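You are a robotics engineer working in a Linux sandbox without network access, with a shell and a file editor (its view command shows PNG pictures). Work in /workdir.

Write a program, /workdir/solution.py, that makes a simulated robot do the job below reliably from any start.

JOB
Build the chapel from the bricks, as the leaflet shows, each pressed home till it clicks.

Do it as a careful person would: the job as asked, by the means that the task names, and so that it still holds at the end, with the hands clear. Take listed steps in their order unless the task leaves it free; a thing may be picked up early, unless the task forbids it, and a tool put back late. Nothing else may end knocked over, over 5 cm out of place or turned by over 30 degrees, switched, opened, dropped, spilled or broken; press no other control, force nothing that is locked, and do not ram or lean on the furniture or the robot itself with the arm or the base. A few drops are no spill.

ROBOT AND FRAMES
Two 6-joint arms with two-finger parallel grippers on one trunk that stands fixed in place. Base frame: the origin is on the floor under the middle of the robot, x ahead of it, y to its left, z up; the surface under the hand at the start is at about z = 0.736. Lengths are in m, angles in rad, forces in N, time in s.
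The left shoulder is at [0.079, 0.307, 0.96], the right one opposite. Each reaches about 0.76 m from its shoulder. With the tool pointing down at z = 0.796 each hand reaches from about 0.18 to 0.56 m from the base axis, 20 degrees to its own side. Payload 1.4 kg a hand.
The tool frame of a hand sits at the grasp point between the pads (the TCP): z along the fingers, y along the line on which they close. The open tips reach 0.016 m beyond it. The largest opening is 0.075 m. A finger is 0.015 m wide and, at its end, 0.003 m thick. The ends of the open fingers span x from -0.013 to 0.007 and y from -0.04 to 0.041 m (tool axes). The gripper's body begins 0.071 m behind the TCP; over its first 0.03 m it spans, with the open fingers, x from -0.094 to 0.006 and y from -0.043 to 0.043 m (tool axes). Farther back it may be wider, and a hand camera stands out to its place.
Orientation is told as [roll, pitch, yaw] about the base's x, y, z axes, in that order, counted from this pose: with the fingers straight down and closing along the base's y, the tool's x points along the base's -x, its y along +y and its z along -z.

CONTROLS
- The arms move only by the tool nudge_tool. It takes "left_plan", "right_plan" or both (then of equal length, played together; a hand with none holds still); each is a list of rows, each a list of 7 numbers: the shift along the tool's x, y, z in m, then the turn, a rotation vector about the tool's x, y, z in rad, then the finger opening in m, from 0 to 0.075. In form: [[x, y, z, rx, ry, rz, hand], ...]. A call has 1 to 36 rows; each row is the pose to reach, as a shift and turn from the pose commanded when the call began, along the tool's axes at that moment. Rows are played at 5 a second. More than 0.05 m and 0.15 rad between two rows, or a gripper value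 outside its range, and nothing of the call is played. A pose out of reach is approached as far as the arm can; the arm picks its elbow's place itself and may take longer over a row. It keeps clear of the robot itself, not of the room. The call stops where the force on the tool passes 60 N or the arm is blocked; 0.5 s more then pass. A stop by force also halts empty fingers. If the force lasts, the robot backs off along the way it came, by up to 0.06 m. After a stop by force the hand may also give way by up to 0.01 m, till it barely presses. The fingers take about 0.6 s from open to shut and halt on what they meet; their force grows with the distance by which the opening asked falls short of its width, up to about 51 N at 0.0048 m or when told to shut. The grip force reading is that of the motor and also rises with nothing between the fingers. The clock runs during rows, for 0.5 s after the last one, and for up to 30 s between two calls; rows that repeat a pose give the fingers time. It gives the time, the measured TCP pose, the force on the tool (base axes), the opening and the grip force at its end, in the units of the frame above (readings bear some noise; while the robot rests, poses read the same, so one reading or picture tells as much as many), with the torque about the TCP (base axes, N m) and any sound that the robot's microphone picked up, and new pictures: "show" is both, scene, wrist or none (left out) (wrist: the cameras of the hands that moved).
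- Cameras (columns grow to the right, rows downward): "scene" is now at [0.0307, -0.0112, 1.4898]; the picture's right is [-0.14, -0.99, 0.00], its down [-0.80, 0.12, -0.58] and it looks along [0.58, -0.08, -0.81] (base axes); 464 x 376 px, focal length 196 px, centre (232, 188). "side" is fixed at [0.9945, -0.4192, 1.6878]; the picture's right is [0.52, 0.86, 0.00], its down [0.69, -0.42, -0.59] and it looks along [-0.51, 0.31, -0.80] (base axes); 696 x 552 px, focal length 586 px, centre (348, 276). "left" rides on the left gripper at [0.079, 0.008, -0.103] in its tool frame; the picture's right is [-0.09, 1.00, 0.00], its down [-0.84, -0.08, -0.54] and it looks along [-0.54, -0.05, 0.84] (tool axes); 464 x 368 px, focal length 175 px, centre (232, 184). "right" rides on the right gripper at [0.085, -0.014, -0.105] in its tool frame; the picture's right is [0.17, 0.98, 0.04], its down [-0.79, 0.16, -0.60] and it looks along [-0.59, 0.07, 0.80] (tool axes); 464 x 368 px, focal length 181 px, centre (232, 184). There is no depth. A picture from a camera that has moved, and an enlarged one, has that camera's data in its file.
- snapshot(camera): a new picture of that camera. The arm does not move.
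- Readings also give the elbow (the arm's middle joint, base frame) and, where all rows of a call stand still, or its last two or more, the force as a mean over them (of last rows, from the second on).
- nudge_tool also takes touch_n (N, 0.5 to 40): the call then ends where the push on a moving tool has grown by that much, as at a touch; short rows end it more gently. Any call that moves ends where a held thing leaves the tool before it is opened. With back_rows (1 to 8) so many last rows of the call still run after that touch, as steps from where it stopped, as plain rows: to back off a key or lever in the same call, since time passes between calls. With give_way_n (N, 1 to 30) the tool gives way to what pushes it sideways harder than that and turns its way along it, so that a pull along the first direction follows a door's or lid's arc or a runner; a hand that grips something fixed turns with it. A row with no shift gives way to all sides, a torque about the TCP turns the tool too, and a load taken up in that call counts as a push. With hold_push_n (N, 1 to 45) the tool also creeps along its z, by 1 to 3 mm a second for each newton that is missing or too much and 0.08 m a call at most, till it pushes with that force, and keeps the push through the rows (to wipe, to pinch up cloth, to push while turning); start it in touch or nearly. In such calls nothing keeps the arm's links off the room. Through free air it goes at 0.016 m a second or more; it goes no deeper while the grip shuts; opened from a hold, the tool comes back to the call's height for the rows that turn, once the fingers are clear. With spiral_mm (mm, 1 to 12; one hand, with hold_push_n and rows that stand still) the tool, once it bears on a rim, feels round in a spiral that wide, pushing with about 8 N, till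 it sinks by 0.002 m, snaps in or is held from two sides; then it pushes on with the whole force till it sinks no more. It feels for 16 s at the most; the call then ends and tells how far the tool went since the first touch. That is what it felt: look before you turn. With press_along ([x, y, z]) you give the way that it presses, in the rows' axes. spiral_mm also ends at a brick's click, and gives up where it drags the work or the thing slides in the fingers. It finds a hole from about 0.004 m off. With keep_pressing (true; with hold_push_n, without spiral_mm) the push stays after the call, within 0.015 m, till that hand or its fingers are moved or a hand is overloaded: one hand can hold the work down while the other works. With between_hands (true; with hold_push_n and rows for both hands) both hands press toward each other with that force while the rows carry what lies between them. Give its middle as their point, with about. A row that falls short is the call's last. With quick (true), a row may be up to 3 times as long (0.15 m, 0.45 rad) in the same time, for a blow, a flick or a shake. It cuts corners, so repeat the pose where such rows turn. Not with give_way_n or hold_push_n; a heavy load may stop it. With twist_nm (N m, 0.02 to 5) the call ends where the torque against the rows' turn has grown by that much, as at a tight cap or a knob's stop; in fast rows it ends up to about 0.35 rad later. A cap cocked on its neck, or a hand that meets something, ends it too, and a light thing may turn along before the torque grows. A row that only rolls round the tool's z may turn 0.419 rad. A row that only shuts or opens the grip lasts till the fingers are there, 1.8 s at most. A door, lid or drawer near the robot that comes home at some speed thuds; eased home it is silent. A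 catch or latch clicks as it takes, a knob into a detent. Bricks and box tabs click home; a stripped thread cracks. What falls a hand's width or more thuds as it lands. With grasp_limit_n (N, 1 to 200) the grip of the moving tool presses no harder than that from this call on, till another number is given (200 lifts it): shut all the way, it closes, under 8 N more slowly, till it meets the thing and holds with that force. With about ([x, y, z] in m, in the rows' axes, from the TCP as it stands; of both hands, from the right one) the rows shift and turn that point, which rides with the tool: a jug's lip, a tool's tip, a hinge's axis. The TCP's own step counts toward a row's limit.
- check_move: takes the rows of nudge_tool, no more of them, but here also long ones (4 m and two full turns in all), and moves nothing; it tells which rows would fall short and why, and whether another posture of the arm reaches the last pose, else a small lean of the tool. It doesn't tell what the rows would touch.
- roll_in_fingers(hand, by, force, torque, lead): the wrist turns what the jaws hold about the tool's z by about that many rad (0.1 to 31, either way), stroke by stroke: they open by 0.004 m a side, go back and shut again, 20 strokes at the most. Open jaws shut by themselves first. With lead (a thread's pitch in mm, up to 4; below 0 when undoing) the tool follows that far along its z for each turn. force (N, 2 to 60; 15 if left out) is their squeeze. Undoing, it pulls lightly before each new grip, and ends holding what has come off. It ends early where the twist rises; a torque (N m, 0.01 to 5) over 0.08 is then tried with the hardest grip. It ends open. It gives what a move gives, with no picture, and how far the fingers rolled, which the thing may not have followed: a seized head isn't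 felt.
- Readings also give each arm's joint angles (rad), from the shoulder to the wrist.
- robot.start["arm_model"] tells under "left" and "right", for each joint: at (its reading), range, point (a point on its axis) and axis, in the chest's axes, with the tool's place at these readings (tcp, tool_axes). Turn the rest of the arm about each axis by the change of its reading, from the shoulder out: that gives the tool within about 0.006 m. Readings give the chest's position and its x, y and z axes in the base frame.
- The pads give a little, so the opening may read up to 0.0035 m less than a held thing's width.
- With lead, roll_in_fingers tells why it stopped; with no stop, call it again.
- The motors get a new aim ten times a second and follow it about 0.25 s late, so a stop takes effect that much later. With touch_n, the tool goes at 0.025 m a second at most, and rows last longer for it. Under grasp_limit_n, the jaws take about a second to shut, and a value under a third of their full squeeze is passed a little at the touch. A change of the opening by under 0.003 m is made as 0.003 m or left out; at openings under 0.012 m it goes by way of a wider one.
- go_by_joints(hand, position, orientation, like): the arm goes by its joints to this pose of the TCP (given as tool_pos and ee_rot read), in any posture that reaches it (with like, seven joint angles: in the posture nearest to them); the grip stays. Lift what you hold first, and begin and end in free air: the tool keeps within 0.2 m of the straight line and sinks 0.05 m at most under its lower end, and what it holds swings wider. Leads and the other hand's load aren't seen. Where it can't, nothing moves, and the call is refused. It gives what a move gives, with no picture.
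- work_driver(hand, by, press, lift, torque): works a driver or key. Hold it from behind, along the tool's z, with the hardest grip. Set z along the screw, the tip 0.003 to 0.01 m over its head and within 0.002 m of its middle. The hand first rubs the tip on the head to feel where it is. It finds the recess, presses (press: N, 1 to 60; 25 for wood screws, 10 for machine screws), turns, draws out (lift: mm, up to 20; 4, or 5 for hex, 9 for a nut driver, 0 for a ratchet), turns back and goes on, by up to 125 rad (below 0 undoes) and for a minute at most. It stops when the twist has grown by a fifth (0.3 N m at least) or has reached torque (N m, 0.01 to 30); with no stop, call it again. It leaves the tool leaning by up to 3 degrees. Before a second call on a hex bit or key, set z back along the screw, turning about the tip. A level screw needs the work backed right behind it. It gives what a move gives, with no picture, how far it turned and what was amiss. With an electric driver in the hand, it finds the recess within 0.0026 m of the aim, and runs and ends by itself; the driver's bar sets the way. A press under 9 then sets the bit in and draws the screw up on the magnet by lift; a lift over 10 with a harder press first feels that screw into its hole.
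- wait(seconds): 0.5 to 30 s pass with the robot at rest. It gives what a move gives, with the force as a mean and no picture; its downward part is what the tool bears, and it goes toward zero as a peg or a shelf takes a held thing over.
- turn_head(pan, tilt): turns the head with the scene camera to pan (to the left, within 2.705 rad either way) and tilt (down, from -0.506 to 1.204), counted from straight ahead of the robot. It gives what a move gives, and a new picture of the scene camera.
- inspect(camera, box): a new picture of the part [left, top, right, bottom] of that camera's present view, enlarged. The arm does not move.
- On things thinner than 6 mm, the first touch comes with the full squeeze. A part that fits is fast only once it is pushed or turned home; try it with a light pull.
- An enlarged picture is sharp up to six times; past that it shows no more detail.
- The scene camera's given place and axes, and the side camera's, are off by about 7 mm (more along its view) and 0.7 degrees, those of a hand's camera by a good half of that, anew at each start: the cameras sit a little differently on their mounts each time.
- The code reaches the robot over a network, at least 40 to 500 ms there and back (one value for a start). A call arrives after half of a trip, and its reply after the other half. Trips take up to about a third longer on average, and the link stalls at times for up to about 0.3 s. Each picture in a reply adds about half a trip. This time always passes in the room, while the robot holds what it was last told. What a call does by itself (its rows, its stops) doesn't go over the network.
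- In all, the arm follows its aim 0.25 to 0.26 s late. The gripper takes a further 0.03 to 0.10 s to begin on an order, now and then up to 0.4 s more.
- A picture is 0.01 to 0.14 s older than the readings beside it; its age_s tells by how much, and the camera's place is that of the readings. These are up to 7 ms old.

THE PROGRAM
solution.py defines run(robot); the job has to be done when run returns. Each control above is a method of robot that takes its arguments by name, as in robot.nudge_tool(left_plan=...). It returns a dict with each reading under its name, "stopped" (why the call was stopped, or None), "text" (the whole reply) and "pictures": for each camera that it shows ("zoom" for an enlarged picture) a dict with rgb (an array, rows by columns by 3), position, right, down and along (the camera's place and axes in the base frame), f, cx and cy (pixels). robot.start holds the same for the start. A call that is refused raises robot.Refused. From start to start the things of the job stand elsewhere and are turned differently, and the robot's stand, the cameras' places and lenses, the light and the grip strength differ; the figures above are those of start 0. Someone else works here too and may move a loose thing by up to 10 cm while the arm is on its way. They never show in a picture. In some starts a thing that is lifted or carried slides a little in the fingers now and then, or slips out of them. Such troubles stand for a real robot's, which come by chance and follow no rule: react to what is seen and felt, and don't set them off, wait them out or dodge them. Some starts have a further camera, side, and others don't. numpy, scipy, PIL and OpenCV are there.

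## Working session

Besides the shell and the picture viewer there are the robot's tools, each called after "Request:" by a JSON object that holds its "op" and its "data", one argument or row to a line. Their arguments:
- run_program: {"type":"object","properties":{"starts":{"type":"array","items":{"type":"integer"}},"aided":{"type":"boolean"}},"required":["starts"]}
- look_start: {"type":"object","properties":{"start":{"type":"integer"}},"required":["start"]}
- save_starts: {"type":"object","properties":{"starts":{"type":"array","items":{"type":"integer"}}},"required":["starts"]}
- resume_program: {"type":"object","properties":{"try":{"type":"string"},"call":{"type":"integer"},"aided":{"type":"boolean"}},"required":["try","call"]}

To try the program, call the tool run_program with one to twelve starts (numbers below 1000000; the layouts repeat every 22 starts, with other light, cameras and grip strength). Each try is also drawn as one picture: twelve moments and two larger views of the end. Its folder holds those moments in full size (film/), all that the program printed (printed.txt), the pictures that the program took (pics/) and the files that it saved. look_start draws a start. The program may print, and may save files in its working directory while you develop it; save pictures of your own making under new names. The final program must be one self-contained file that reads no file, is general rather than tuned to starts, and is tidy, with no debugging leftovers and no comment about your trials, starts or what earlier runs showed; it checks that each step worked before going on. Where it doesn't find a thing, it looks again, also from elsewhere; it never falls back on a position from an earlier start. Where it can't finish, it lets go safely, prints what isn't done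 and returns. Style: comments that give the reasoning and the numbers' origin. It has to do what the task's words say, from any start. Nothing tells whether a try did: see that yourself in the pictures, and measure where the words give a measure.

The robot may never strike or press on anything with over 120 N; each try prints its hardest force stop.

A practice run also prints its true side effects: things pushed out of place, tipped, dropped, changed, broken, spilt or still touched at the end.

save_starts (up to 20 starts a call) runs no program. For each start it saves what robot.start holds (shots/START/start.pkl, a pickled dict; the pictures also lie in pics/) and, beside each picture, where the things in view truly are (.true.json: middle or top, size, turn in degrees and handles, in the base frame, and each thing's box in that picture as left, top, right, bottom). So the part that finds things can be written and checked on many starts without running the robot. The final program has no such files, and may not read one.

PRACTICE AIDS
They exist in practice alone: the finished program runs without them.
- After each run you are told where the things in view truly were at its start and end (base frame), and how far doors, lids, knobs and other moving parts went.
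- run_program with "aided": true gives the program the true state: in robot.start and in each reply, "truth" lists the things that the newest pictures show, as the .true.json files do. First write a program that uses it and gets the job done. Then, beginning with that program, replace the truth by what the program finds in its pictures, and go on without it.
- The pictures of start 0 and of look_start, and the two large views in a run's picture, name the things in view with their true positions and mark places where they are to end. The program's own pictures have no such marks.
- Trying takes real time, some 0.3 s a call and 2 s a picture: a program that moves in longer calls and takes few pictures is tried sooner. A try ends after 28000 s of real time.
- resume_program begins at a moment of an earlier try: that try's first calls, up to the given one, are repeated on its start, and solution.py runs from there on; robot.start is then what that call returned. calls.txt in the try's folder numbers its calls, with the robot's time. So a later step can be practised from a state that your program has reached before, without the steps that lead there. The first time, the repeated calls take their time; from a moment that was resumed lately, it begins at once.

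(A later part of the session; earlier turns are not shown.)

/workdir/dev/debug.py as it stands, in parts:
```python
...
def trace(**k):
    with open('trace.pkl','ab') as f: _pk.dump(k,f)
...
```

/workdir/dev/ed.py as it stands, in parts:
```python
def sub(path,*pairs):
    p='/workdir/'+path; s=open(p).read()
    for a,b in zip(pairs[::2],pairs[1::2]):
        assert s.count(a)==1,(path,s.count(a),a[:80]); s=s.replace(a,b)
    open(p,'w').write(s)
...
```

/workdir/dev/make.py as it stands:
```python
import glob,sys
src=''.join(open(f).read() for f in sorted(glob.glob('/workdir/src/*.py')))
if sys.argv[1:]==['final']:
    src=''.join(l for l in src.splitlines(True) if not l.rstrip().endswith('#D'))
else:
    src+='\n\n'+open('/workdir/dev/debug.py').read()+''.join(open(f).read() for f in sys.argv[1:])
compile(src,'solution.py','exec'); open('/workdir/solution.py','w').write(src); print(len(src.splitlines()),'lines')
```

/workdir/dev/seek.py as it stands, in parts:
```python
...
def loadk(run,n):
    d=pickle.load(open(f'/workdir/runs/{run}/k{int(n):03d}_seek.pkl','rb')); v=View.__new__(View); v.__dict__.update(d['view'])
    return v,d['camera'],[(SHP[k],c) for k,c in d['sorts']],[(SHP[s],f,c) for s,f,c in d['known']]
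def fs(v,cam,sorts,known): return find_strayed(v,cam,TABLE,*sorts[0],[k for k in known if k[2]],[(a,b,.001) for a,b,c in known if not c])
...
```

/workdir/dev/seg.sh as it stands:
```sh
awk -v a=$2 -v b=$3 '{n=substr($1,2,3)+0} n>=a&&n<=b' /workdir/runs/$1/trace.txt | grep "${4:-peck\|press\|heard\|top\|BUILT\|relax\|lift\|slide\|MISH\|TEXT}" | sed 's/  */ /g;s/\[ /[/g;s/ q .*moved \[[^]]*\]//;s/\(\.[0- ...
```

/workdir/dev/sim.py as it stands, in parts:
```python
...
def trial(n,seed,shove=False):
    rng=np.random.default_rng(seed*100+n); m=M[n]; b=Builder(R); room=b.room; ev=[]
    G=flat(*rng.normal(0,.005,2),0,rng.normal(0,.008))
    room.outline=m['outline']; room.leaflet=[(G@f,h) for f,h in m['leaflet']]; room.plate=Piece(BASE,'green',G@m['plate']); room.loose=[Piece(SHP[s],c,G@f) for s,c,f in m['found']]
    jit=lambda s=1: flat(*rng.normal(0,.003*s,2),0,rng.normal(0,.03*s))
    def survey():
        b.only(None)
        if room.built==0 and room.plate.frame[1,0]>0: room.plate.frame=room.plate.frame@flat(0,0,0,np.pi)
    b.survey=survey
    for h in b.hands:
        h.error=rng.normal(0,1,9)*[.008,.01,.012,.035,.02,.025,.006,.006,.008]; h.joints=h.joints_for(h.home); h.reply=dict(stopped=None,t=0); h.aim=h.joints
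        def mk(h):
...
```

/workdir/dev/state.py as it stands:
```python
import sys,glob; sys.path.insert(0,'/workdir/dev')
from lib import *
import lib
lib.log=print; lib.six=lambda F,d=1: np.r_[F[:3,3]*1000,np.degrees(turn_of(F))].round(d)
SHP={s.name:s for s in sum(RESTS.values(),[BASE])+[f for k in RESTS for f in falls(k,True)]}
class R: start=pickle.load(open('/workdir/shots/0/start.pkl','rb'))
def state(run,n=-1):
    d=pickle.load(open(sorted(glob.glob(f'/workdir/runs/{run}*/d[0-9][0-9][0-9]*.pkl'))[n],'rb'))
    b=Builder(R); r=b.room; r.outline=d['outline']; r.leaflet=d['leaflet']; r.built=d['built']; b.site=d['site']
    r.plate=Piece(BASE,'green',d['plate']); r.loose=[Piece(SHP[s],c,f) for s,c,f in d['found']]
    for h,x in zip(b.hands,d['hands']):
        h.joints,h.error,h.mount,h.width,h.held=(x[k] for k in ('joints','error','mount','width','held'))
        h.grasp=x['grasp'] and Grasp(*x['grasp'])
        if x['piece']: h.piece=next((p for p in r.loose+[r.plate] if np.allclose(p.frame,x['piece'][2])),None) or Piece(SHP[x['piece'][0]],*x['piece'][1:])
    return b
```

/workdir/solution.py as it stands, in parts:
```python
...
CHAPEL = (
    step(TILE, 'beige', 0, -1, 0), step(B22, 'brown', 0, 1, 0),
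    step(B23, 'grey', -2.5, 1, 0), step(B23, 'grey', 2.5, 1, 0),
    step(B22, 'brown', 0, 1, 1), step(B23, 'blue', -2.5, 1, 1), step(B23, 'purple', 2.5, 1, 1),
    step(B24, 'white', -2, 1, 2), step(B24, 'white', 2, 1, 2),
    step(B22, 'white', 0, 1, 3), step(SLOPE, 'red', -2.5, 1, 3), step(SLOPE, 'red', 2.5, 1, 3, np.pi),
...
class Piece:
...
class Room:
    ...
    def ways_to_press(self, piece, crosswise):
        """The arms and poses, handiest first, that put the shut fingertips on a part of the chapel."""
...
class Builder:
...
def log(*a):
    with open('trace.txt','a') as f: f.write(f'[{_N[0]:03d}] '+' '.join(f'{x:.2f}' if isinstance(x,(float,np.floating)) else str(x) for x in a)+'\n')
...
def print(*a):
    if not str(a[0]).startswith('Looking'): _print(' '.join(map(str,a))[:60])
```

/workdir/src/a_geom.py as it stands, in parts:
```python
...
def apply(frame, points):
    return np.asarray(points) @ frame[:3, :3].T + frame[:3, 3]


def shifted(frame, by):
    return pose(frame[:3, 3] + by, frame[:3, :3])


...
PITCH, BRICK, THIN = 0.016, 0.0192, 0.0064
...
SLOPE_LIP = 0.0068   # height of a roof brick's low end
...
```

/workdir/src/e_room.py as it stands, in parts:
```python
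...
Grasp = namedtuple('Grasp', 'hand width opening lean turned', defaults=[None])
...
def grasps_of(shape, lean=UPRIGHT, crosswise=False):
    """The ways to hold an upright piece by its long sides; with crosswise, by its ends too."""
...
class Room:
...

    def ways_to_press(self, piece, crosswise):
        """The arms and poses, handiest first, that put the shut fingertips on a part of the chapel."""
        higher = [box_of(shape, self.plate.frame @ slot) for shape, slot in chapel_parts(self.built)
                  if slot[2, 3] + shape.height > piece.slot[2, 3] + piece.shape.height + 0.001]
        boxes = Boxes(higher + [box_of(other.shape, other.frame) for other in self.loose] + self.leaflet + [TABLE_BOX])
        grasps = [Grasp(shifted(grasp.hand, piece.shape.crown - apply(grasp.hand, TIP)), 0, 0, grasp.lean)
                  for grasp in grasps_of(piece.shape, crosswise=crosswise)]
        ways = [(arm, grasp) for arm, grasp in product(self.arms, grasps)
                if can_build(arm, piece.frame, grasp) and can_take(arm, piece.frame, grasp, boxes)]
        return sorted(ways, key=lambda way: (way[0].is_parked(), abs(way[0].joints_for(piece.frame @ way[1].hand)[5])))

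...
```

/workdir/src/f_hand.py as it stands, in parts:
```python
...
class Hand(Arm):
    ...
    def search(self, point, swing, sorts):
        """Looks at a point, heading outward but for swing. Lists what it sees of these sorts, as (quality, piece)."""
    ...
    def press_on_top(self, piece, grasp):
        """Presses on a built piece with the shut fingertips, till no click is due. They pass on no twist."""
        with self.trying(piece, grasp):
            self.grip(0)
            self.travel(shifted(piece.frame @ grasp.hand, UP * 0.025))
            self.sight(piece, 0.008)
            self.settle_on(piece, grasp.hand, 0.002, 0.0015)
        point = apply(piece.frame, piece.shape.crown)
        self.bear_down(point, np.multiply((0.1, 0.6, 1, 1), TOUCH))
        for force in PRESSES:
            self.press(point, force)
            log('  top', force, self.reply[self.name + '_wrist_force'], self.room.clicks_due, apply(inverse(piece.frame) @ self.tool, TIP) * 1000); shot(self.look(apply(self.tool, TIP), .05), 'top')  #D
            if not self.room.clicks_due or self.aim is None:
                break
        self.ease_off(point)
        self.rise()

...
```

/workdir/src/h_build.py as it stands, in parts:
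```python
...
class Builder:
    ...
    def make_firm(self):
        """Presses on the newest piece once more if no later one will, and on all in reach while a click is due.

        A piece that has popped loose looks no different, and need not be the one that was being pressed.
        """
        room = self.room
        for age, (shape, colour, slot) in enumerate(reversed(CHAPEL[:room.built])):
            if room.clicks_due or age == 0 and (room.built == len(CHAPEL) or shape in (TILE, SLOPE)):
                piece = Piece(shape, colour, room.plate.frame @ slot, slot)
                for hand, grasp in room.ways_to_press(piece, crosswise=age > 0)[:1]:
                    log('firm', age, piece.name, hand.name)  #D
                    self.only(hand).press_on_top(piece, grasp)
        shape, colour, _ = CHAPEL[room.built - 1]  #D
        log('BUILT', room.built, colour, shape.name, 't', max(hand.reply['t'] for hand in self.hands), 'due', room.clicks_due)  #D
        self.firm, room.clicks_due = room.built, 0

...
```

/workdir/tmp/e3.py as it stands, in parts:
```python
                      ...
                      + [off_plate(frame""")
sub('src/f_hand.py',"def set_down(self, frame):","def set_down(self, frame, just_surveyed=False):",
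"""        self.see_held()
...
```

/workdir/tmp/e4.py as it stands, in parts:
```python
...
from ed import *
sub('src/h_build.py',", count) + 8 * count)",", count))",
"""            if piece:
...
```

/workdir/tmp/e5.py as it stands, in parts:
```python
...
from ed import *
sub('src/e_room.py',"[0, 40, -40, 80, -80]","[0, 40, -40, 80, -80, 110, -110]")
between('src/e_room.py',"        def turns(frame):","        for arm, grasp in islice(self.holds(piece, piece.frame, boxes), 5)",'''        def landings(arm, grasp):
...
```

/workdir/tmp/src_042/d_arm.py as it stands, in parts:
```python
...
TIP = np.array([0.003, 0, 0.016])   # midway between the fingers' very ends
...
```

```bash
cd /workdir && sed -i "s/Piece(BASE,'green',G@m\['plate'\])/Piece(BASE,'green',G@m['plate'],np.eye(4))/" dev/sim.py && sed -i "s/Piece(BASE,'green',d\['plate'\])/Piece(BASE,'green',d['plate'],np.eye(4))/" dev/state.py && cat > dev/exp9.py <<'E'
_firm = Builder.make_firm
_done = set()
def _make_firm(self):
    k = int(abs(self.robot.start['left_tool_pos'][0]) * 1e4) % 4
    n = self.room.built
    if n % 4 == k and n not in _done:
        _done.add(n); self.room.clicks_due += 1; log('FORCED', n)
    _firm(self)
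Builder.make_firm = _make_firm
E
python3 dev/make.py dev/exp9.py; python3 -m pyflakes solution.py | head -5; python3 dev/seek.py 042_start74:22,27,32,34 && python3 - <<'E'
import sys; sys.path.insert(0,'/workdir/dev')
from state import *
from seek import loadk, fs
print([fs(*loadk('042_start74',n)) for n in (22,27,32,34)])
b=state('042_start74',0); r=b.room; r.loose=[]
for n in range(1,19):
    r.built=n
    print(n,[(n-age,len(w)) for age,(s,c,slot) in enumerate(reversed(CHAPEL[:n])) for w in [r.ways_to_press(Piece(s,c,r.plate.frame@slot,slot),age>0)] if w])
E
```

```text
2678 lines
[None, None, None, <lib.Sighting object at 0x7fee3884fc50>]
1 [(1, 4)]
2 [(2, 4), (1, 4)]
3 [(3, 3), (2, 4), (1, 4)]
4 [(4, 2), (3, 5), (2, 4), (1, 4)]
5 [(5, 5), (4, 2), (3, 5)]
6 [(6, 3), (5, 5), (4, 2)]
7 [(7, 2), (6, 5), (5, 5)]
8 [(8, 3), (7, 3)]
9 [(9, 2), (8, 5)]
10 [(10, 5), (9, 2), (8, 4)]
11 [(11, 3), (10, 5), (9, 2)]
12 [(12, 2), (11, 5), (10, 5)]
13 [(13, 5)]
14 [(14, 5)]
15 [(15, 3)]
16 [(16, 2)]
17 [(17, 2)]
18 [(18, 2)]
python3.13: No module named pyflakes
```

```bash
cd /workdir && python3 - <<'E'
import sys; sys.path.insert(0,'dev')
from ed import *
sub('src/e_room.py','def ways_to_press(self, piece, crosswise):','def ways_to_press(self, piece, newest):',
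'''        grasps = [Grasp(shifted(grasp.hand, piece.shape.crown - apply(grasp.hand, TIP)), 0, 0, grasp.lean)
                  for grasp in grasps_of(piece.shape, crosswise=crosswise)]
''','''        # The tower leaves no room over a sloped brick's studs; the pads do not slip on its slope.
        point = (-PITCH / 2, 0, (BRICK + SLOPE_LIP) / 2) if piece.shape.sloped and not newest else piece.shape.crown
        grasps = [Grasp(shifted(grasp.hand, point - apply(grasp.hand, TIP)), 0, 0, grasp.lean)
                  for grasp in grasps_of(piece.shape, crosswise=not newest)]
''')
sub('src/h_build.py','crosswise=age > 0','newest=age == 0')
sub('src/f_hand.py','point = apply(piece.frame, piece.shape.crown)','point = apply(piece.frame @ grasp.hand, TIP)')
E
python3 dev/make.py dev/exp9.py; grep -n "SLOPE_LIP" src/a_geom.py | cut -c1-170; python3 - <<'E'
import sys; sys.path.insert(0,'/workdir/dev')
from state import *
b=state('042_start74',0); r=b.room; r.loose=[]
for n in range(11,19):
    r.built=n
    print(n,[(n-age,len(w)) for age,(s,c,slot) in enumerate(reversed(CHAPEL[:n])) for w in [r.ways_to_press(Piece(s,c,r.plate.frame@slot,slot),age==0)] if w])
E
```

```text
2680 lines
73:SLOPE_LIP = 0.0068   # height of a roof brick's low end
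149:            profile[3:] = [(x + PLAY - PITCH, height), (-x, SLOPE_LIP)]
222:        back = np.pi - np.arctan2(kind.top - SLOPE_LIP, kind.crown[0] - STUD_RADIUS + kind.half[0])
11 [(11, 3), (10, 5), (9, 2)]
12 [(12, 2), (11, 4), (10, 5)]
13 [(13, 5), (12, 3), (11, 4)]
14 [(14, 5), (12, 3), (11, 4)]
15 [(15, 3), (12, 2), (11, 2)]
16 [(16, 2), (12, 1), (11, 1)]
17 [(17, 2)]
18 [(18, 2)]
```

View /workdir/tmp/a.png

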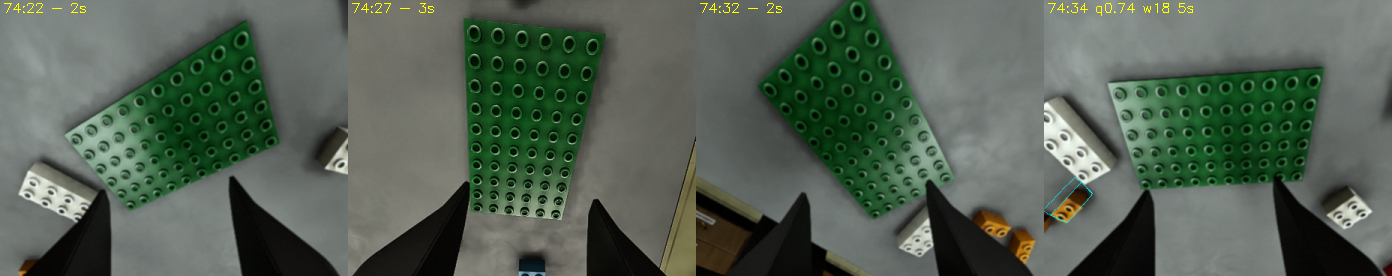

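Request:
{"op": "run_program", "data": {
  "starts": [78,79,80,81,82,83]
}}

```text
start 78: the program ran to its end; ended at 2260 s after 1205 calls; force stops 1, the hardest at 60 N; side effects: none; picture: runs/043_start78/film.png
truly, at the start (base frame, m): green base plate middle [0.505, 0.018, 0.738], turned 141.0 degrees; beige two-by-two building tile middle [0.664, 0.031, 0.735], turned 41.0 degrees; brown two-by-two brick middle [0.52, -0.179, 0.744], turned -80.0 degrees; grey two-by-three brick middle [0.329, 0.38, 0.744], turned 163.0 degrees; grey two-by-three brick middle [0.404, 0.224, 0.744], turned -61.0 degrees; blue two-by-three brick middle [0.348, -0.34, 0.744], turned 61.0 degrees; brown two-by-two brick middle [0.383, 0.066, 0.744], turned -23.0 degrees; purple two-by-three brick middle [0.54, 0.197, 0.744], turned -82.0 degrees; white two-by-four brick middle [0.537, -0.401, 0.744], turned 168.0 degrees; white two-by-four brick middle [0.323, -0.079, 0.744], turned 43.0 degrees; red two-by-three sloped brick middle [0.598, 0.296, 0.744], turned 121.0 degrees; white two-by-two brick middle [0.591, 0.222, 0.744], turned 80.0 degrees; red two-by-three sloped brick middle [0.7, 0.319, 0.744], turned -124.0 degrees; light blue two-by-two brick middle [0.386, -0.032, 0.744], turned 171.0 degrees; red two-by-two building plate middle [0.64, -0.275, 0.738], turned -137.0 degrees; yellow one-by-two brick middle [0.629, -0.369, 0.744], turned 164.0 degrees
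truly, at the end (base frame, m): green base plate middle [0.334, 0.063, 0.738], turned 62.0 degrees; beige two-by-two building tile middle [0.32, 0.07, 0.742], turned -28.0 degrees; brown two-by-two brick middle [0.348, 0.055, 0.77], turned -28.0 degrees; grey two-by-three brick middle [0.33, 0.02, 0.75], turned 62.0 degrees; grey two-by-three brick middle [0.367, 0.091, 0.75], turned -118.0 degrees; brown two-by-two brick middle [0.348, 0.055, 0.75], turned 152.0 degrees; purple two-by-three brick middle [0.33, 0.02, 0.77], turned 62.0 degrees; white two-by-four brick middle [0.334, 0.027, 0.789], turned -118.0 degrees; white two-by-four brick middle [0.363, 0.083, 0.789], turned 62.0 degrees; red two-by-three sloped brick middle [0.367, 0.091, 0.808], turned 62.0 degrees; white two-by-two brick middle [0.348, 0.055, 0.808], turned -28.0 degrees; red two-by-three sloped brick middle [0.33, 0.02, 0.808], turned -118.0 degrees; light blue two-by-two brick middle [0.349, 0.055, 0.827], turned -118.0 degrees; red two-by-two building plate middle [0.349, 0.055, 0.84], turned -118.0 degrees; yellow one-by-two brick middle [0.342, 0.059, 0.91], turned -118.0 degrees; yellow one-by-two brick middle [0.342, 0.059, 0.853], turned 62.0 degrees
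The chapel is built.

start 79: the program ran to its end; ended at 2486 s after 1306 calls; force stops 0; side effects: none; picture: runs/043_start79/film.png
truly, at the start (base frame, m): green base plate middle [0.607, 0.058, 0.746], turned -177.0 degrees; beige two-by-two building tile middle [0.358, -0.036, 0.744], turned 91.0 degrees; brown two-by-two brick middle [0.46, -0.12, 0.753], turned -179.0 degrees; grey two-by-three brick middle [0.712, -0.294, 0.753], turned -57.0 degrees; grey two-by-three brick middle [0.398, -0.214, 0.753], turned -117.0 degrees; blue two-by-three brick middle [0.314, 0.367, 0.753], turned 65.0 degrees; brown two-by-two brick middle [0.327, 0.094, 0.753], turned 133.0 degrees; purple two-by-three brick middle [0.63, -0.17, 0.753], turned -134.0 degrees; white two-by-four brick middle [0.497, -0.238, 0.753], turned 41.0 degrees; white two-by-four brick middle [0.651, 0.282, 0.753], turned 163.0 degrees; red two-by-three sloped brick middle [0.546, 0.18, 0.753], turned -11.0 degrees; white two-by-two brick middle [0.668, 0.151, 0.753], turned 153.0 degrees; red two-by-three sloped brick middle [0.464, -0.029, 0.753], turned -147.0 degrees; light blue two-by-two brick middle [0.573, -0.406, 0.753], turned 78.0 degrees; red two-by-two building plate middle [0.235, -0.218, 0.746], turned 42.0 degrees; yellow one-by-two brick middle [0.471, 0.064, 0.753], turned 81.0 degrees
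truly, at the end (base frame, m): green base plate middle [0.341, -0.03, 0.746], turned -90.0 degrees; beige two-by-two building tile middle [0.325, -0.03, 0.751], turned 0.0 degrees; brown two-by-two brick middle [0.357, -0.03, 0.778], turned -90.0 degrees; grey two-by-three brick middle [0.357, -0.07, 0.759], turned 90.0 degrees; grey two-by-three brick middle [0.357, 0.01, 0.759], turned -90.0 degrees; blue two-by-three brick middle [0.357, 0.01, 0.778], turned -90.0 degrees; brown two-by-two brick middle [0.357, -0.03, 0.759], turned -180.0 degrees; purple two-by-three brick middle [0.357, -0.07, 0.778], turned -90.0 degrees; white two-by-four brick middle [0.357, 0.002, 0.797], turned 90.0 degrees; white two-by-four brick middle [0.357, -0.062, 0.797], turned 90.0 degrees; red two-by-three sloped brick middle [0.357, -0.07, 0.817], turned -90.0 degrees; white two-by-two brick middle [0.357, -0.03, 0.817], turned 90.0 degrees; red two-by-three sloped brick middle [0.357, 0.01, 0.817], turned 90.0 degrees; light blue two-by-two brick middle [0.357, -0.03, 0.836], turned -180.0 degrees; red two-by-two building plate middle [0.357, -0.03, 0.849], turned 90.0 degrees; yellow one-by-two brick middle [0.349, -0.03, 0.861], turned 90.0 degrees
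The chapel is built.

start 80: the program ran to its end; ended at 2229 s after 1237 calls; force stops 0; side effects: none; picture: runs/043_start80/film.png
truly, at the start (base frame, m): green base plate middle [0.293, -0.137, 0.749], turned 148.0 degrees; beige two-by-two building tile middle [0.273, -0.232, 0.747], turned -152.0 degrees; brown two-by-two brick middle [0.593, 0.238, 0.756], turned 59.0 degrees; grey two-by-three brick middle [0.395, -0.217, 0.756], turned 139.0 degrees; grey two-by-three brick middle [0.324, -0.004, 0.756], turned -124.0 degrees; blue two-by-three brick middle [0.668, 0.314, 0.756], turned 44.0 degrees; brown two-by-two brick middle [0.334, 0.144, 0.756], turned 34.0 degrees; purple two-by-three brick middle [0.517, -0.14, 0.756], turned 164.0 degrees; white two-by-four brick middle [0.434, -0.097, 0.756], turned 12.0 degrees; white two-by-four brick middle [0.645, 0.119, 0.756], turned -18.0 degrees; red two-by-three sloped brick middle [0.479, -0.444, 0.756], turned 57.0 degrees; white two-by-two brick middle [0.548, -0.331, 0.756], turned 122.0 degrees; red two-by-three sloped brick middle [0.597, -0.11, 0.756], turned -61.0 degrees; light blue two-by-two brick middle [0.427, -0.019, 0.756], turned 147.0 degrees; red two-by-two building plate middle [0.59, -0.26, 0.749], turned 113.0 degrees; yellow one-by-two brick middle [0.501, 0.084, 0.756], turned -29.0 degrees
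truly, at the end (base frame, m): green base plate middle [0.336, -0.02, 0.749], turned 93.0 degrees; beige two-by-two building tile middle [0.32, -0.021, 0.754], turned -86.0 degrees; brown two-by-two brick middle [0.352, -0.019, 0.781], turned -87.0 degrees; grey two-by-three brick middle [0.35, 0.021, 0.762], turned -86.0 degrees; grey two-by-three brick middle [0.354, -0.059, 0.762], turned -87.0 degrees; blue two-by-three brick middle [0.35, 0.021, 0.781], turned -86.0 degrees; brown two-by-two brick middle [0.352, -0.019, 0.762], turned 93.0 degrees; purple two-by-three brick middle [0.354, -0.059, 0.781], turned -86.0 degrees; white two-by-four brick middle [0.35, 0.013, 0.801], turned 94.0 degrees; white two-by-four brick middle [0.354, -0.051, 0.801], turned -87.0 degrees; red two-by-three sloped brick middle [0.355, -0.059, 0.82], turned -87.0 degrees; white two-by-two brick middle [0.352, -0.019, 0.82], turned -177.0 degrees; red two-by-three sloped brick middle [0.35, 0.021, 0.82], turned 94.0 degrees; light blue two-by-two brick middle [0.352, -0.019, 0.839], turned -177.0 degrees; red two-by-two building plate middle [0.352, -0.019, 0.852], turned -177.0 degrees; yellow one-by-two brick middle [0.344, -0.02, 0.865], turned -87.0 degrees
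The chapel is built.

start 81: the program ran to its end; ended at 1836 s after 1105 calls; force stops 0; side effects: none; picture: runs/043_start81/film.png
truly, at the start (base frame, m): green base plate middle [0.464, -0.041, 0.737], turned 66.0 degrees; beige two-by-two building tile middle [0.555, -0.111, 0.735], turned -108.0 degrees; brown two-by-two brick middle [0.595, 0.039, 0.743], turned 71.0 degrees; grey two-by-three brick middle [0.313, -0.415, 0.743], turned 46.0 degrees; grey two-by-three brick middle [0.367, -0.256, 0.743], turned -26.0 degrees; blue two-by-three brick middle [0.522, -0.329, 0.743], turned 64.0 degrees; brown two-by-two brick middle [0.305, -0.042, 0.743], turned 112.0 degrees; purple two-by-three brick middle [0.488, -0.184, 0.743], turned -170.0 degrees; white two-by-four brick middle [0.303, 0.308, 0.743], turned -41.0 degrees; white two-by-four brick middle [0.628, -0.024, 0.743], turned -173.0 degrees; red two-by-three sloped brick middle [0.364, -0.341, 0.743], turned 76.0 degrees; white two-by-two brick middle [0.609, 0.217, 0.743], turned -113.0 degrees; red two-by-three sloped brick middle [0.618, -0.219, 0.743], turned -63.0 degrees; light blue two-by-two brick middle [0.467, 0.121, 0.743], turned 77.0 degrees; red two-by-two building plate middle [0.624, -0.138, 0.737], turned -168.0 degrees; yellow one-by-two brick middle [0.543, -0.051, 0.743], turned -116.0 degrees
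truly, at the end (base frame, m): green base plate middle [0.335, -0.038, 0.737], turned 89.0 degrees; beige two-by-two building tile middle [0.319, -0.038, 0.741], turned -1.0 degrees; brown two-by-two brick middle [0.351, -0.038, 0.769], turned -1.0 degrees; grey two-by-three brick middle [0.35, -0.078, 0.75], turned 89.0 degrees; grey two-by-three brick middle [0.351, 0.002, 0.75], turned 89.0 degrees; blue two-by-three brick middle [0.351, 0.002, 0.769], turned 89.0 degrees; brown two-by-two brick middle [0.351, -0.038, 0.75], turned 179.0 degrees; purple two-by-three brick middle [0.35, -0.078, 0.769], turned -91.0 degrees; white two-by-four brick middle [0.35, -0.07, 0.788], turned -91.0 degrees; white two-by-four brick middle [0.351, -0.006, 0.788], turned -91.0 degrees; red two-by-three sloped brick middle [0.351, 0.002, 0.807], turned 89.0 degrees; white two-by-two brick middle [0.351, -0.038, 0.807], turned 179.0 degrees; red two-by-three sloped brick middle [0.35, -0.078, 0.807], turned -91.0 degrees; light blue two-by-two brick middle [0.351, -0.038, 0.827], turned -1.0 degrees; red two-by-two building plate middle [0.351, -0.039, 0.839], turned -91.0 degrees; yellow one-by-two brick middle [0.343, -0.039, 0.871], turned -91.0 degrees
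The chapel is built.

start 82: the program ran to its end; ended at 2190 s after 1231 calls; force stops 2, the hardest at 60 N; side effects: none; picture: runs/043_start82/film.png
truly, at the start (base frame, m): green base plate middle [0.344, -0.069, 0.75], turned -118.0 degrees; beige two-by-two building tile middle [0.411, -0.429, 0.748], turned 11.0 degrees; brown two-by-two brick middle [0.343, -0.379, 0.756], turned -3.0 degrees; grey two-by-three brick middle [0.522, -0.183, 0.756], turned -160.0 degrees; grey two-by-three brick middle [0.447, 0.12, 0.756], turned -123.0 degrees; blue two-by-three brick middle [0.476, 0.006, 0.756], turned -95.0 degrees; brown two-by-two brick middle [0.792, 0.353, 0.756], turned -149.0 degrees; purple two-by-three brick middle [0.548, -0.095, 0.756], turned -122.0 degrees; white two-by-four brick middle [0.335, 0.089, 0.756], turned -108.0 degrees; white two-by-four brick middle [0.661, 0.046, 0.756], turned -76.0 degrees; red two-by-three sloped brick middle [0.552, 0.088, 0.756], turned 83.0 degrees; white two-by-two brick middle [0.506, -0.283, 0.756], turned -140.0 degrees; red two-by-three sloped brick middle [0.564, 0.01, 0.756], turned 86.0 degrees; light blue two-by-two brick middle [0.476, -0.13, 0.756], turned 152.0 degrees; red two-by-two building plate middle [0.438, -0.183, 0.75], turned 68.0 degrees; yellow one-by-two brick middle [0.603, -0.045, 0.756], turned 126.0 degrees
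truly, at the end (base frame, m): green base plate middle [0.349, 0.006, 0.75], turned -91.0 degrees; beige two-by-two building tile middle [0.333, 0.006, 0.754], turned 89.0 degrees; brown two-by-two brick middle [0.365, 0.006, 0.763], turned 89.0 degrees; grey two-by-three brick middle [0.364, -0.034, 0.763], turned -91.0 degrees; grey two-by-three brick middle [0.365, 0.046, 0.763], turned 89.0 degrees; blue two-by-three brick middle [0.365, 0.046, 0.782], turned -91.0 degrees; brown two-by-two brick middle [0.365, 0.006, 0.782], turned 89.0 degrees; purple two-by-three brick middle [0.364, -0.034, 0.782], turned -91.0 degrees; white two-by-four brick middle [0.365, 0.038, 0.801], turned 89.0 degrees; white two-by-four brick middle [0.364, -0.026, 0.801], turned -91.0 degrees; red two-by-three sloped brick middle [0.364, -0.034, 0.82], turned -91.0 degrees; white two-by-two brick middle [0.365, 0.006, 0.82], turned -91.0 degrees; red two-by-three sloped brick middle [0.365, 0.046, 0.82], turned 89.0 degrees; light blue two-by-two brick middle [0.365, 0.006, 0.84], turned 89.0 degrees; red two-by-two building plate middle [0.365, 0.006, 0.852], turned 89.0 degrees; yellow one-by-two brick middle [0.356, 0.006, 0.865], turned -91.0 degrees
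The chapel is built.

start 83: the program ran to its end; ended at 2207 s after 1391 calls; force stops 0; side effects: none; picture: runs/043_start83/film.png
truly, at the start (base frame, m): green base plate middle [0.442, -0.087, 0.746], turned -100.0 degrees; beige two-by-two building tile middle [0.605, -0.353, 0.744], turned 68.0 degrees; brown two-by-two brick middle [0.619, -0.525, 0.752], turned 11.0 degrees; grey two-by-three brick middle [0.534, -0.259, 0.752], turned -66.0 degrees; grey two-by-three brick middle [0.602, -0.019, 0.752], turned -51.0 degrees; blue two-by-three brick middle [0.297, -0.467, 0.752], turned 175.0 degrees; brown two-by-two brick middle [0.42, 0.192, 0.752], turned 4.0 degrees; purple two-by-three brick middle [0.668, 0.222, 0.752], turned 75.0 degrees; white two-by-four brick middle [0.523, 0.034, 0.752], turned -157.0 degrees; white two-by-four brick middle [0.394, 0.314, 0.752], turned -149.0 degrees; red two-by-three sloped brick middle [0.423, -0.221, 0.752], turned -89.0 degrees; white two-by-two brick middle [0.64, -0.152, 0.752], turned 1.0 degrees; red two-by-three sloped brick middle [0.364, -0.223, 0.752], turned -84.0 degrees; light blue two-by-two brick middle [0.691, 0.016, 0.752], turned -108.0 degrees; red two-by-two building plate middle [0.421, -0.413, 0.746], turned -132.0 degrees; yellow one-by-two brick middle [0.44, 0.13, 0.752], turned 171.0 degrees
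truly, at the end (base frame, m): green base plate middle [0.336, -0.014, 0.746], turned -90.0 degrees; beige two-by-two building tile middle [0.32, -0.014, 0.75], turned 180.0 degrees; brown two-by-two brick middle [0.352, -0.014, 0.778], turned 90.0 degrees; grey two-by-three brick middle [0.351, -0.054, 0.759], turned 90.0 degrees; grey two-by-three brick middle [0.352, 0.026, 0.759], turned 90.0 degrees; brown two-by-two brick middle [0.352, -0.014, 0.759], turned -90.0 degrees; purple two-by-three brick middle [0.351, -0.054, 0.778], turned 90.0 degrees; white two-by-four brick middle [0.352, 0.018, 0.797], turned 90.0 degrees; white two-by-four brick middle [0.351, -0.046, 0.797], turned 90.0 degrees; red two-by-three sloped brick middle [0.351, -0.054, 0.816], turned -90.0 degrees; white two-by-two brick middle [0.352, -0.014, 0.816], turned 90.0 degrees; red two-by-three sloped brick middle [0.352, 0.026, 0.816], turned 90.0 degrees; light blue two-by-two brick middle [0.352, -0.014, 0.835], turned 180.0 degrees; red two-by-two building plate middle [0.352, -0.014, 0.848], turned 0.0 degrees; yellow one-by-two brick middle [0.344, -0.014, 0.861], turned 89.0 degrees; yellow one-by-two brick middle [0.344, -0.014, 0.919], turned 89.0 degrees
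The chapel is built.
```

```bash
cd /workdir && cat > dev/bal.py <<'E'
import glob,re,sys
for f in sorted(glob.glob(f'/workdir/runs/{sys.argv[1]}*/trace.txt')):
    L=open(f).read().split('\n'); bal=0; out=[]; step=0; ev=[]
    for i,l in enumerate(L):
        if 'heard' in l and 'TEXT' not in l:
            bal+=l.count('click')-l.count('pop')
            t=lambda s: ' '.join(s.split()[1:3])
            if 'pop' in l or 'thud' in l: ev.append(f"{l[:5]} s{step+1}{l.split('heard')[1]} {t(L[i-1])} > {t(L[i+1])}")
        m=re.search(r'BUILT (\d+)',l)
        if m: step=int(m[1]); out.append(step-bal)
    print(f.split('/')[-2],''.join('.' if o==0 else str(o) if o>0 else 'abcdefg'[-o-1] for o in out),ev)
E
python3 dev/sum.py 043; python3 dev/bal.py 043; grep -h "TEXT" runs/043*/trace.txt | cut -c1-130 | head -20
```

```text
start78 11 12 4 5! 4 4 4 2! 3 8 4 5! 4 9 4 4! 2 6 | clicks 18 rakes 0 other []  real 2783.00 cpu 174.53
     [015] something lies where green base plate was to be set down; [015] green base plate slipped out of left hand; [049] beige 2x2 tile NW
start79 8 4! 3 5 6 7! 4 6 6 10! 6 10 4 40! 6 3 12 5! | clicks 18 rakes 1 other []  real 3186.87 cpu 177.03
     [117] grey 2x3 NW
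start80 5 2 2! 7 7 12 10! 4 3 5 2! 4 7 5 10! 5 3 7 | clicks 18 rakes 0 other []  real 2703.67 cpu 161.91
     [043] beige 2x2 tile NW
start81 9 6! 3 7 4 3! 8 4 4 3! 3 6 1 9! 1 2 7 7! | clicks 18 rakes 0 other []  real 2306.88 cpu 149.56
start82 4 3! 8 9 17 6! 3 1 4 4! 5 8 3 5! 6 3 10 7! | clicks 18 rakes 2 other []  real 2701.21 cpu 158.69
     [303] left arm stopped short: stopped in row 1 (left hand): force on t
start83 4 9! 3 8 12 2! 7 13 3 4! 2 12 10 3! 7! 1 9 16! | clicks 17 rakes 0 other []  real 2768.29 cpu 179.84
     [010] green base plate slipped out of right hand; [037] white 2x4 NW; [055] yellow 1x2 NW
043_start78 .................. []
043_start79 .................. []
043_start80 .................. []
043_start81 .................. []
043_start82 .................. []
043_start83 ..............1111 []
[015]     TEXT nudge_tool stopped in row 1 (left hand): the held thing left the tool; the commanded pose is now the measured one
[174]     TEXT nudge_tool stopped in row 10 (left hand): the force on the tool passed its limit at 60 N (the readings are from aft
[246]     TEXT nudge_tool stopped in row 9 (right hand): the arm was blocked (hand on something outside); the commanded pose is no
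[428]     TEXT nudge_tool stopped in row 8 (right hand): the arm was blocked (hand on something outside); the commanded pose is no
[303]     TEXT nudge_tool stopped in row 1 (left hand): the force on the tool passed its limit at 60 N (the readings are from afte
[381]     TEXT nudge_tool stopped in row 10 (right hand): the arm was blocked (hand on something outside); the commanded pose is n
[453]     TEXT nudge_tool stopped in row 6 (right hand): the force on the tool passed its limit at 60 N (the readings are from aft
[010]     TEXT nudge_tool stopped in row 6 (right hand): the held thing left the tool; the commanded pose is now the measured one
```

View /workdir/tmp/a.png

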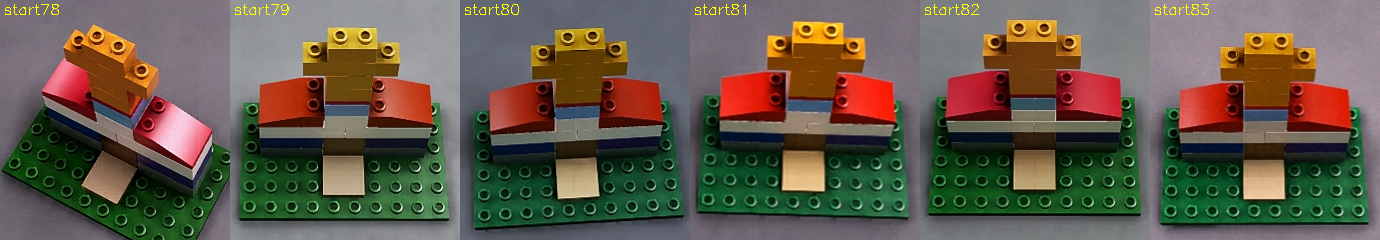

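```bash
cd /workdir && sh dev/seg.sh 043_start82 296 305 . 130; sh dev/seg.sh 043_start78 171 176; grep -n "BUILT 1[34]" runs/043_start79/trace.txt | cut -c1-30; grep -n "BUILT 1[45]" runs/043_start83/trace.txt | cut -c1-30; sh dev/seg.sh 043_start78 12 17 . 130;  sh dev/seg.sh 043_start83 9 11 . 130
```

```text
[296] relaxed [1.6 0.0 -1.2 0.1 0.4 -0.1] [0.2 0.1 0.2 ]
[297] lift test [0.7 -0. 0.7 -0. 0.4 -0.1] 10.8
[297] stayed 0.8 139.4
[298] firm 0 red 2x3 sloped brick left
[298] sight red 2x3 sloped brick 0.8 [0.2 -0.2 -1.8 -0.3 0. 0. ]
[299] sight red 2x3 sloped brick 0.8 [-0.9 1.2 -0.3 -0.4 -0. 0.1]
[300] miss 0.2 0.7 7.6
[300] top 15 [-0.6, -0.2, 16.1] 0 [15.7 -1.9 19.8]
[301] BUILT 11 red 2x3 sloped brick t 1469.5 due 0
[301] take left red 2x3 sloped brick [393.7 283.0] lean 14.8 t 1469.5
[301] sight red 2x3 sloped brick 0.9 [-2. -1.6 0. 0.1 1. -0.4]
[302] sight red 2x3 sloped brick 0.9 [1.4 -1.1 -0.2 -0.3 0.6 -0. ]
[303] miss 0.0 1.1 7.0
[303] TEXT nudge_tool stopped in row 1 (left hand): the force on the tool passed its limit at 60 N (the readings are from after th
[303] width 33.7 [1. -0.1 0.2 0.1 -0.2 -0.2]
[303] MISHAP the left arm stopped short: stopped in row 1 (left hand): the force on the tool passed its limit at 60 N (the reading
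[304] audit 11 [781, 807, 935, 1096, 1271]
[304] survey 8 missing [] fallen [] plate [340.7 -3. 740. -0. -0. -90.2] leftovers []
[304] set down red 2x3 sloped brick [400. 280.]
[304] sight red 2x3 sloped brick 0.9 [-6. 9.6 0.3 -0.3 0. -11.4]

[173] top 15 [-0.8, 0.9, 14.8] 1 [2.1 -2.4 21.1]
[174] TEXT nudge_tool stopped in row 10 (left hand): the force on the tool passed its limit at 60 N (the readi
[174] top 25 [-0.9, 1.2, 8.6] 1 [2.1 -1.7 22.0]

492:[346] BUILT 13 light blue 
590:[431] BUILT 14 red 2x2 pla
565:[400] BUILT 14 red 2x2 pla
626:[448] BUILT 15 yellow 1x2 
[012] sight green base plate 0.9 [0.4 -1. -0.3 0.2 0. -0.2]
[013] miss 0.8 0.8 8.4
[013] width 30.9 [0.6 0. 1.7 -0.1 0. 0.2]
[013] held 0.9 [-1. -0.2 0.8 -0.6 -0.4 0.1]
[014] set down green base plate [330. 60.]
[015] MISHAP something lies where the green base plate was to be set down
[015] TEXT nudge_tool stopped in row 1 (left hand): the held thing left the tool; the commanded pose is now the measured one
[015] MISHAP the green base plate slipped out of the left hand
[016] audit 0 [1164]
[016] survey 20 missing [] fallen [] plate [329. 56.9 740. -0. -0. -118. ] leftovers []
[016] site [329. 56.9 740. -0. -0. -118. ] True
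[016] take right beige 2x2 tile [651.1 25.8] lean 50.0 t 69.0
[016] sight beige 2x2 tile 0.9 [3.9 -1.4 2.5 -0.3 -0.7 -0.8]
[017] sight beige 2x2 tile 0.9 [-0.2 3.2 0.1 -0. -0. -0. ]

[009] set down green base plate [345. 0.]
[010] TEXT nudge_tool stopped in row 6 (right hand): the held thing left the tool; the commanded pose is now the measured one
[010] MISHAP the green base plate slipped out of the right hand
[011] audit 0 [1130]
[011] survey 20 missing [] fallen [] plate [337.5 -17.6 740. 0. 0. -89.3] leftovers []
[011] site [337.5 -17.6 740. 0. 0. -89.3] True
[011] take right beige 2x2 tile [612.8 -358.2] lean 25.0 t 96.6
[011] sight beige 2x2 tile 0.9 [-8. 0.7 0.1 -1.2 0.8 -0.3]
```

```bash
cd /workdir && sh dev/seg.sh 043_start79 349 412 "peck\|press\|heard\|relax\|lift\|hover\|held" 100; sh dev/seg.sh 043_start83 408 432 "peck\|press\|heard\|relax\|lift\|top\|firm" 100
```

```text
[350] hover [2.6 5.2 36.2 0.2 -0.4 1. ] tilt [-0.3 0.3 ]
[351] peck 0 123456 [0.3 0.1 3.3 0.3 0.2 -0.1] [0.3 0.1 3.3 ] 
[352] press 15 [0.3 0.0 3.2 0.3 0.1 -0.1] [0.3 0.0 3.2] 3.1 [-0.1, 0.8, 15.5] 1 
[353] press 25 [0.4 0.0 3.1 0.3 0.2 -0.1] [0.4 0.0 3.1] 3.0 [-2.3, 0.3, 16.2] 1 
[354] press 36 [0.4 0.0 3.1 0.4 0.1 -0.1] [0.4 0.0 3.1] 3.0 [-0.2, -2.3, 15.0] 1 
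[355] press 46 [0.4 0.0 3.1 0.4 0.1 -0.2 ] [0.4 0.0 3.1] 3.0 [-1.2, -0.4, 15.6] 1 
[356] press 54 [0.4 0.0 3.1 0.3 0.0 -0.1] [0.4 0.0 3.1] 3.0 [-1.7, -0.9, 16.6] 1 
[357] relaxed [0.4 0.1 3.1 0.2 -0.0 -0.2 ] [0.4 0.1 3.1]
[358] lift test [-0.6 -0.9 0.7 0.1 0. -0.1] 6.6
[359] peck 1 1234 [-2.5 -1.1 3.4 0.2 -0.1 -0.5] [-2.4 0.2 4.6 ] 
[360] peck 2 1234 [-1.2 -1.5 3.4 0.4 -0.0 -0.5] [-1.0 -0.1 4.6 ] 
[361] peck 3 1234 [-2.0 -2.1 3.4 -0.0 -0.5 -0.6] [-1.9 -0.7 4.6] 
[362] peck 4 1234 [-1.4 0.0 3.3 0.5 0.0 -0.3] [-1.2 1.4 4.5] 
[363] peck 5 234 [0.8 -2.4 3.3 0.3 -0.1 -0.4 ] [1.0 -1.0 4.5] 
[364] peck 6 1234 [-3.0 -0.9 3.3 0.7 0.1 -0.6] [-2.9 0.4 4.5] 
[365] peck 7 1234 [1.5 1.2 3.3 0.4 -0.1 -0.0] [1.6 2.6 4.5] 
[366] peck 8 1234 [-0.6 -1.2 3.2 0.5 -0.0 -0.4] [-0.5 0.1 4.5] 
[367] press 15 [-0.6 -1.2 3.2 0.5 -0.1 -0.4] [-0.4 0.1 4.4] 4.3 [-1.8, 1.7, 16.0] 1 
[368] press 25 [-0.5 -1.2 3.1 0.5 -0.1 -0.4] [-0.4 0.1 4.4] 4.3 [-2.2, 1.7, 15.8] 1 
[369] relaxed [-0.6 -1.3 3.1 0.5 -0.0 -0.4] [-0.4 0.0 4.3]
[370] peck 9 1234 [-2.1 -5.7 3.4 0.2 -0.3 -0.9] [-1.9 -4.4 4.6] 
[371] peck 10 1234 [-0.2 -0.0 3.2 0.4 -0.1 -0.3 ] [-0.0 1.3 4.4] 
[372] peck 11 1234 [1.0 -1.7 3.2 0.5 -0.1 -0.3] [1.2 -0.3 4.5] 
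[373] peck 12 1234 [-0.2 -0.8 3.2 0.4 -0.1 -0.3] [-0.0 0.5 4.4] 
[374] press 15 [-0.1 -0.8 3.2 0.4 -0.1 -0.3] [-0.0 0.6 4.4] 3.9 [1.1, 1.0, 15.8] 1 
[375] press 25 [-0.1 -0.8 3.1 0.4 -0.1 -0.3] [0.0 0.5 4.4 ] 3.9 [-0.6, 0.9, 16.2] 1 
[376] relaxed [-0.1 -0.8 3.1 0.4 -0.1 -0.3] [-0.0 0.5 4.3]
[377] peck 13 1234 [-2.2 -2.0 3.4 0.3 -0.3 -0.6] [-2.1 -0.6 4.6] 
[378] peck 14 1234 [-1.9 2.1 3.2 0.8 0.0 -0.2] [-1.7 3.5 4.4] 
[379] peck 15 1234 [0.9 -1.8 3.4 0.5 -0.2 -0.3] [1.0 -0.4 4.6] 
[380] peck 16 1234 [1.6 -1.1 3.4 0.4 -0.2 -0.2] [1.7 0.2 4.6] 
[381] peck 17 1234 [-0.7 -4.6 3.2 0.5 -0.2 -0.7] [-0.5 -3.2 4.4] 
[382] peck 18 1234 [-0.9 0.2 3.2 0.8 0.1 -0.3] [-0.8 1.5 4.4] 
[383] peck 19 1234 [1.4 0.0 3.3 0.5 -0.2 -0.1] [1.6 1.4 4.6 ] 
[384] peck 20 1234 [-0.3 -3.8 3.2 0.5 -0.1 -0.6] [-0.1 -2.4 4.4] 
[385] peck 21 1234 [-0.7 1.8 3.1 0.9 0.1 -0.1] [-0.5 3.2 4.4] 
[386] peck 22 1234 [-0.3 -2.1 3.2 0.4 -0.3 -0.5] [-0.2 -0.7 4.5] 
[387] peck 23 1234 [1.2 -0.3 3.3 0.5 -0.2 -0.2 ] [1.4 1.0 4.6 ] 
[388] peck 24 1234 [-0.5 -3.3 3.2 0.5 -0.2 -0.6] [-0.4 -1.9 4.4] 
[389] peck 25 1234 [-0.1 -0.4 3.2 0.8 0.0 -0.3] [-0.0 0.9 4.4] 
[390] peck 26 1234 [1.3 -1.2 3.3 0.5 -0.1 -0.2] [1.4 0.1 4.6] 
[391] peck 27 1234 [0.9 -2.2 3.3 0.3 -0.3 -0.3] [1.1 -0.8 4.6] 
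[392] peck 28 1234 [-0.5 -3.3 3.3 0.5 -0.1 -0.6] [-0.3 -1.9 4.6 ] 
[393] peck 29 1234 [0.0 -0.2 3.2 0.5 -0.1 -0.2] [0.1 1.1 4.4] 
[394] peck 30 1234 [0.5 0.5 3.2 0.6 0. -0.1] [0.7 1.9 4.4] 
[395] peck 31 1234 [0.0 -3.1 3.4 0.3 -0.2 -0.5] [0.2 -1.7 4.6] 
[396] peck 32 1234 [-1.6 -1.4 3.2 0.6 -0.1 -0.5] [-1.4 -0.0 4.4] 
[397] peck 33 1234 [0.8 -1.1 3.4 0.3 -0.3 -0.3 ] [0.9 0.3 4.6] 
[398] peck 34 1234 [0.5 -0.4 3.2 0.5 -0.2 -0.2] [0.7 0.9 4.5 ] 
[399] peck 35 1234 [-2.6 -1.4 3.2 0.7 -0.0 -0.6] [-2.5 -0.0 4.4] 
[400] peck 36 1234 [1.1 -2.3 3.3 0.5 -0.2 -0.3] [1.2 -0.9 4.5] 
[401] peck 37 1234 [-0.6 -1.4 3.1 0.4 -0.3 -0.4] [-0.5 0.0 4.3] 
[402] press 15 [-0.6 -1.4 3.1 0.4 -0.3 -0.4] [-0.4 0.0 4.3] 4.4 [-2.6, 1.2, 14.0] 1 
[403] press 25 [-0.5 -1.4 3.0 0.4 -0.3 -0.4] [-0.4 -0.0 4.2] 4.3 [-0.6, -0.7, 16.0] 1 
[404] relaxed [-0.1 -1.5 2.9 0.4 -0.3 -0.4] [0.0 -0.1 4.2]
[405] peck 38 234 [0.7 -2.5 3.5 0.3 -0.4 -0.4] [0.9 -1.1 4.7] 
[405] heard 'click'
[406] peck 39 1234 [-0.1 -1.4 -0.9 0.5 -0.1 -0.3] [0.0 -0.0 0.2] 
[407] press 15 [-0.1 -1.4 -0.9 0.6 -0.1 -0.3 ] [0. -0.0 0.2] 0.2 [-0.1, 0.1, 13.9] 0 
[408] relaxed [-0.1 -1.5 -1.0 0.5 -0.1 -0.3 ] [0.0 -0.0 0.1]
[409] lift test [0.9 -0.5 0. -0.1 0.1 0.1] 10.9

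[408] press 15 [1.4 0.3 5.5 0.1 -0.3 -0.5 ] [0.5 0.4 4.5] 4.1 [0.0, 0.7, 14.3] 1 
[409] press 25 [1.5 0.3 5.5 0.1 -0.3 -0.4] [0.5 0.3 4.6] 4.1 [-2.3, 0.5, 16.1] 1 
[410] relaxed [1.7 0.3 5.4 0.1 -0.3 -0.5] [0.7 0.3 4.4]
[411] peck 3 1234 [1.3 1.4 5.2 0.0 -0.2 -0.5] [0.5 1.4 4.4] 
[412] peck 4 1234 [1.4 -0.1 5.4 0.1 -0.4 -0.4] [0.6 -0.0 4.7] 
[413] press 15 [1.5 -0.1 5.1 0.1 -0.3 -0.4] [0.7 -0.1 4.3] 3.7 [0.3, 0.6, 14.6] 1 
[414] press 25 [1.7 -0.1 5.2 0.1 -0.2 -0.4] [0.8 -0.1 4.5 ] 3.6 [-0.6, 1.4, 17.3] 1 
[415] relaxed [1.4 -0.1 5.2 0.1 -0.2 -0.4] [0.5 -0.1 4.5]
[416] peck 5 1234 [0.3 1.7 5.1 -0.0 -0.1 -0.7] [-0.3 1.7 4.5] 
[417] peck 6 1234 [0.6 -0.5 5.4 0.1 -0.5 -0.5] [-0.0 -0.5 4.8] 
[418] press 15 [0.6 -0.5 5.3 0.1 -0.4 -0.5] [0.0 -0.5 4.7] 4.6 [-1.3, 1.6, 15.8] 1 
[419] press 25 [0.1 -0.1 1.0 0.6 -0.8 -0.2] [-0.5 -0.0 0.3] 0.8 [-0.2, -1.1, 4.5] 1 
[420] press 36 [0.0 -0.1 1.0 0.6 -0.8 -0.2] [-0.5 -0.1 0.4] 0.9 [-2.0, -0.5, 16.6] 1 
[421] press 46 [0.0 -0.0 1.1 0.6 -0.8 -0.3 ] [-0.5 -0.0 0.5] 1.0 [-1.0, 1.2, 16.2] 1 
[422] press 54 [0.1 -0.0 1.1 0.5 -0.8 -0.2] [-0.4 -0.0 0.5] 1.0 [-2.2, 0.3, 15.8] 1 
[423] relaxed [0.0 -0.0 1.0 0.6 -0.8 -0.3 ] [-0.6 -0.0 0.4]
[424] lift test [0.4 -0.2 1.7 -0.2 -0.1 0.3] 9.5
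[425] firm 0 yellow 1x2 brick left
[427] top 15 [0.3, 1.2, 16.5] 1 [0.1 -2.3 23.5]
[428] top 25 [-2.1, 0.6, 16.6] 1 [0.1 -2.3 23.4]
[429] top 36 [-0.6, 0.7, 17.4] 1 [0.2 -2.4 23.4]
[430] top 46 [-0.1, 0.5, 16.6] 1 [0.2 -2.5 23.4]
[431] top 54 [-1.3, 0.3, 15.9] 1 [0.1 -3. 23.3]
[432] firm 3 red 2x3 sloped brick left
```

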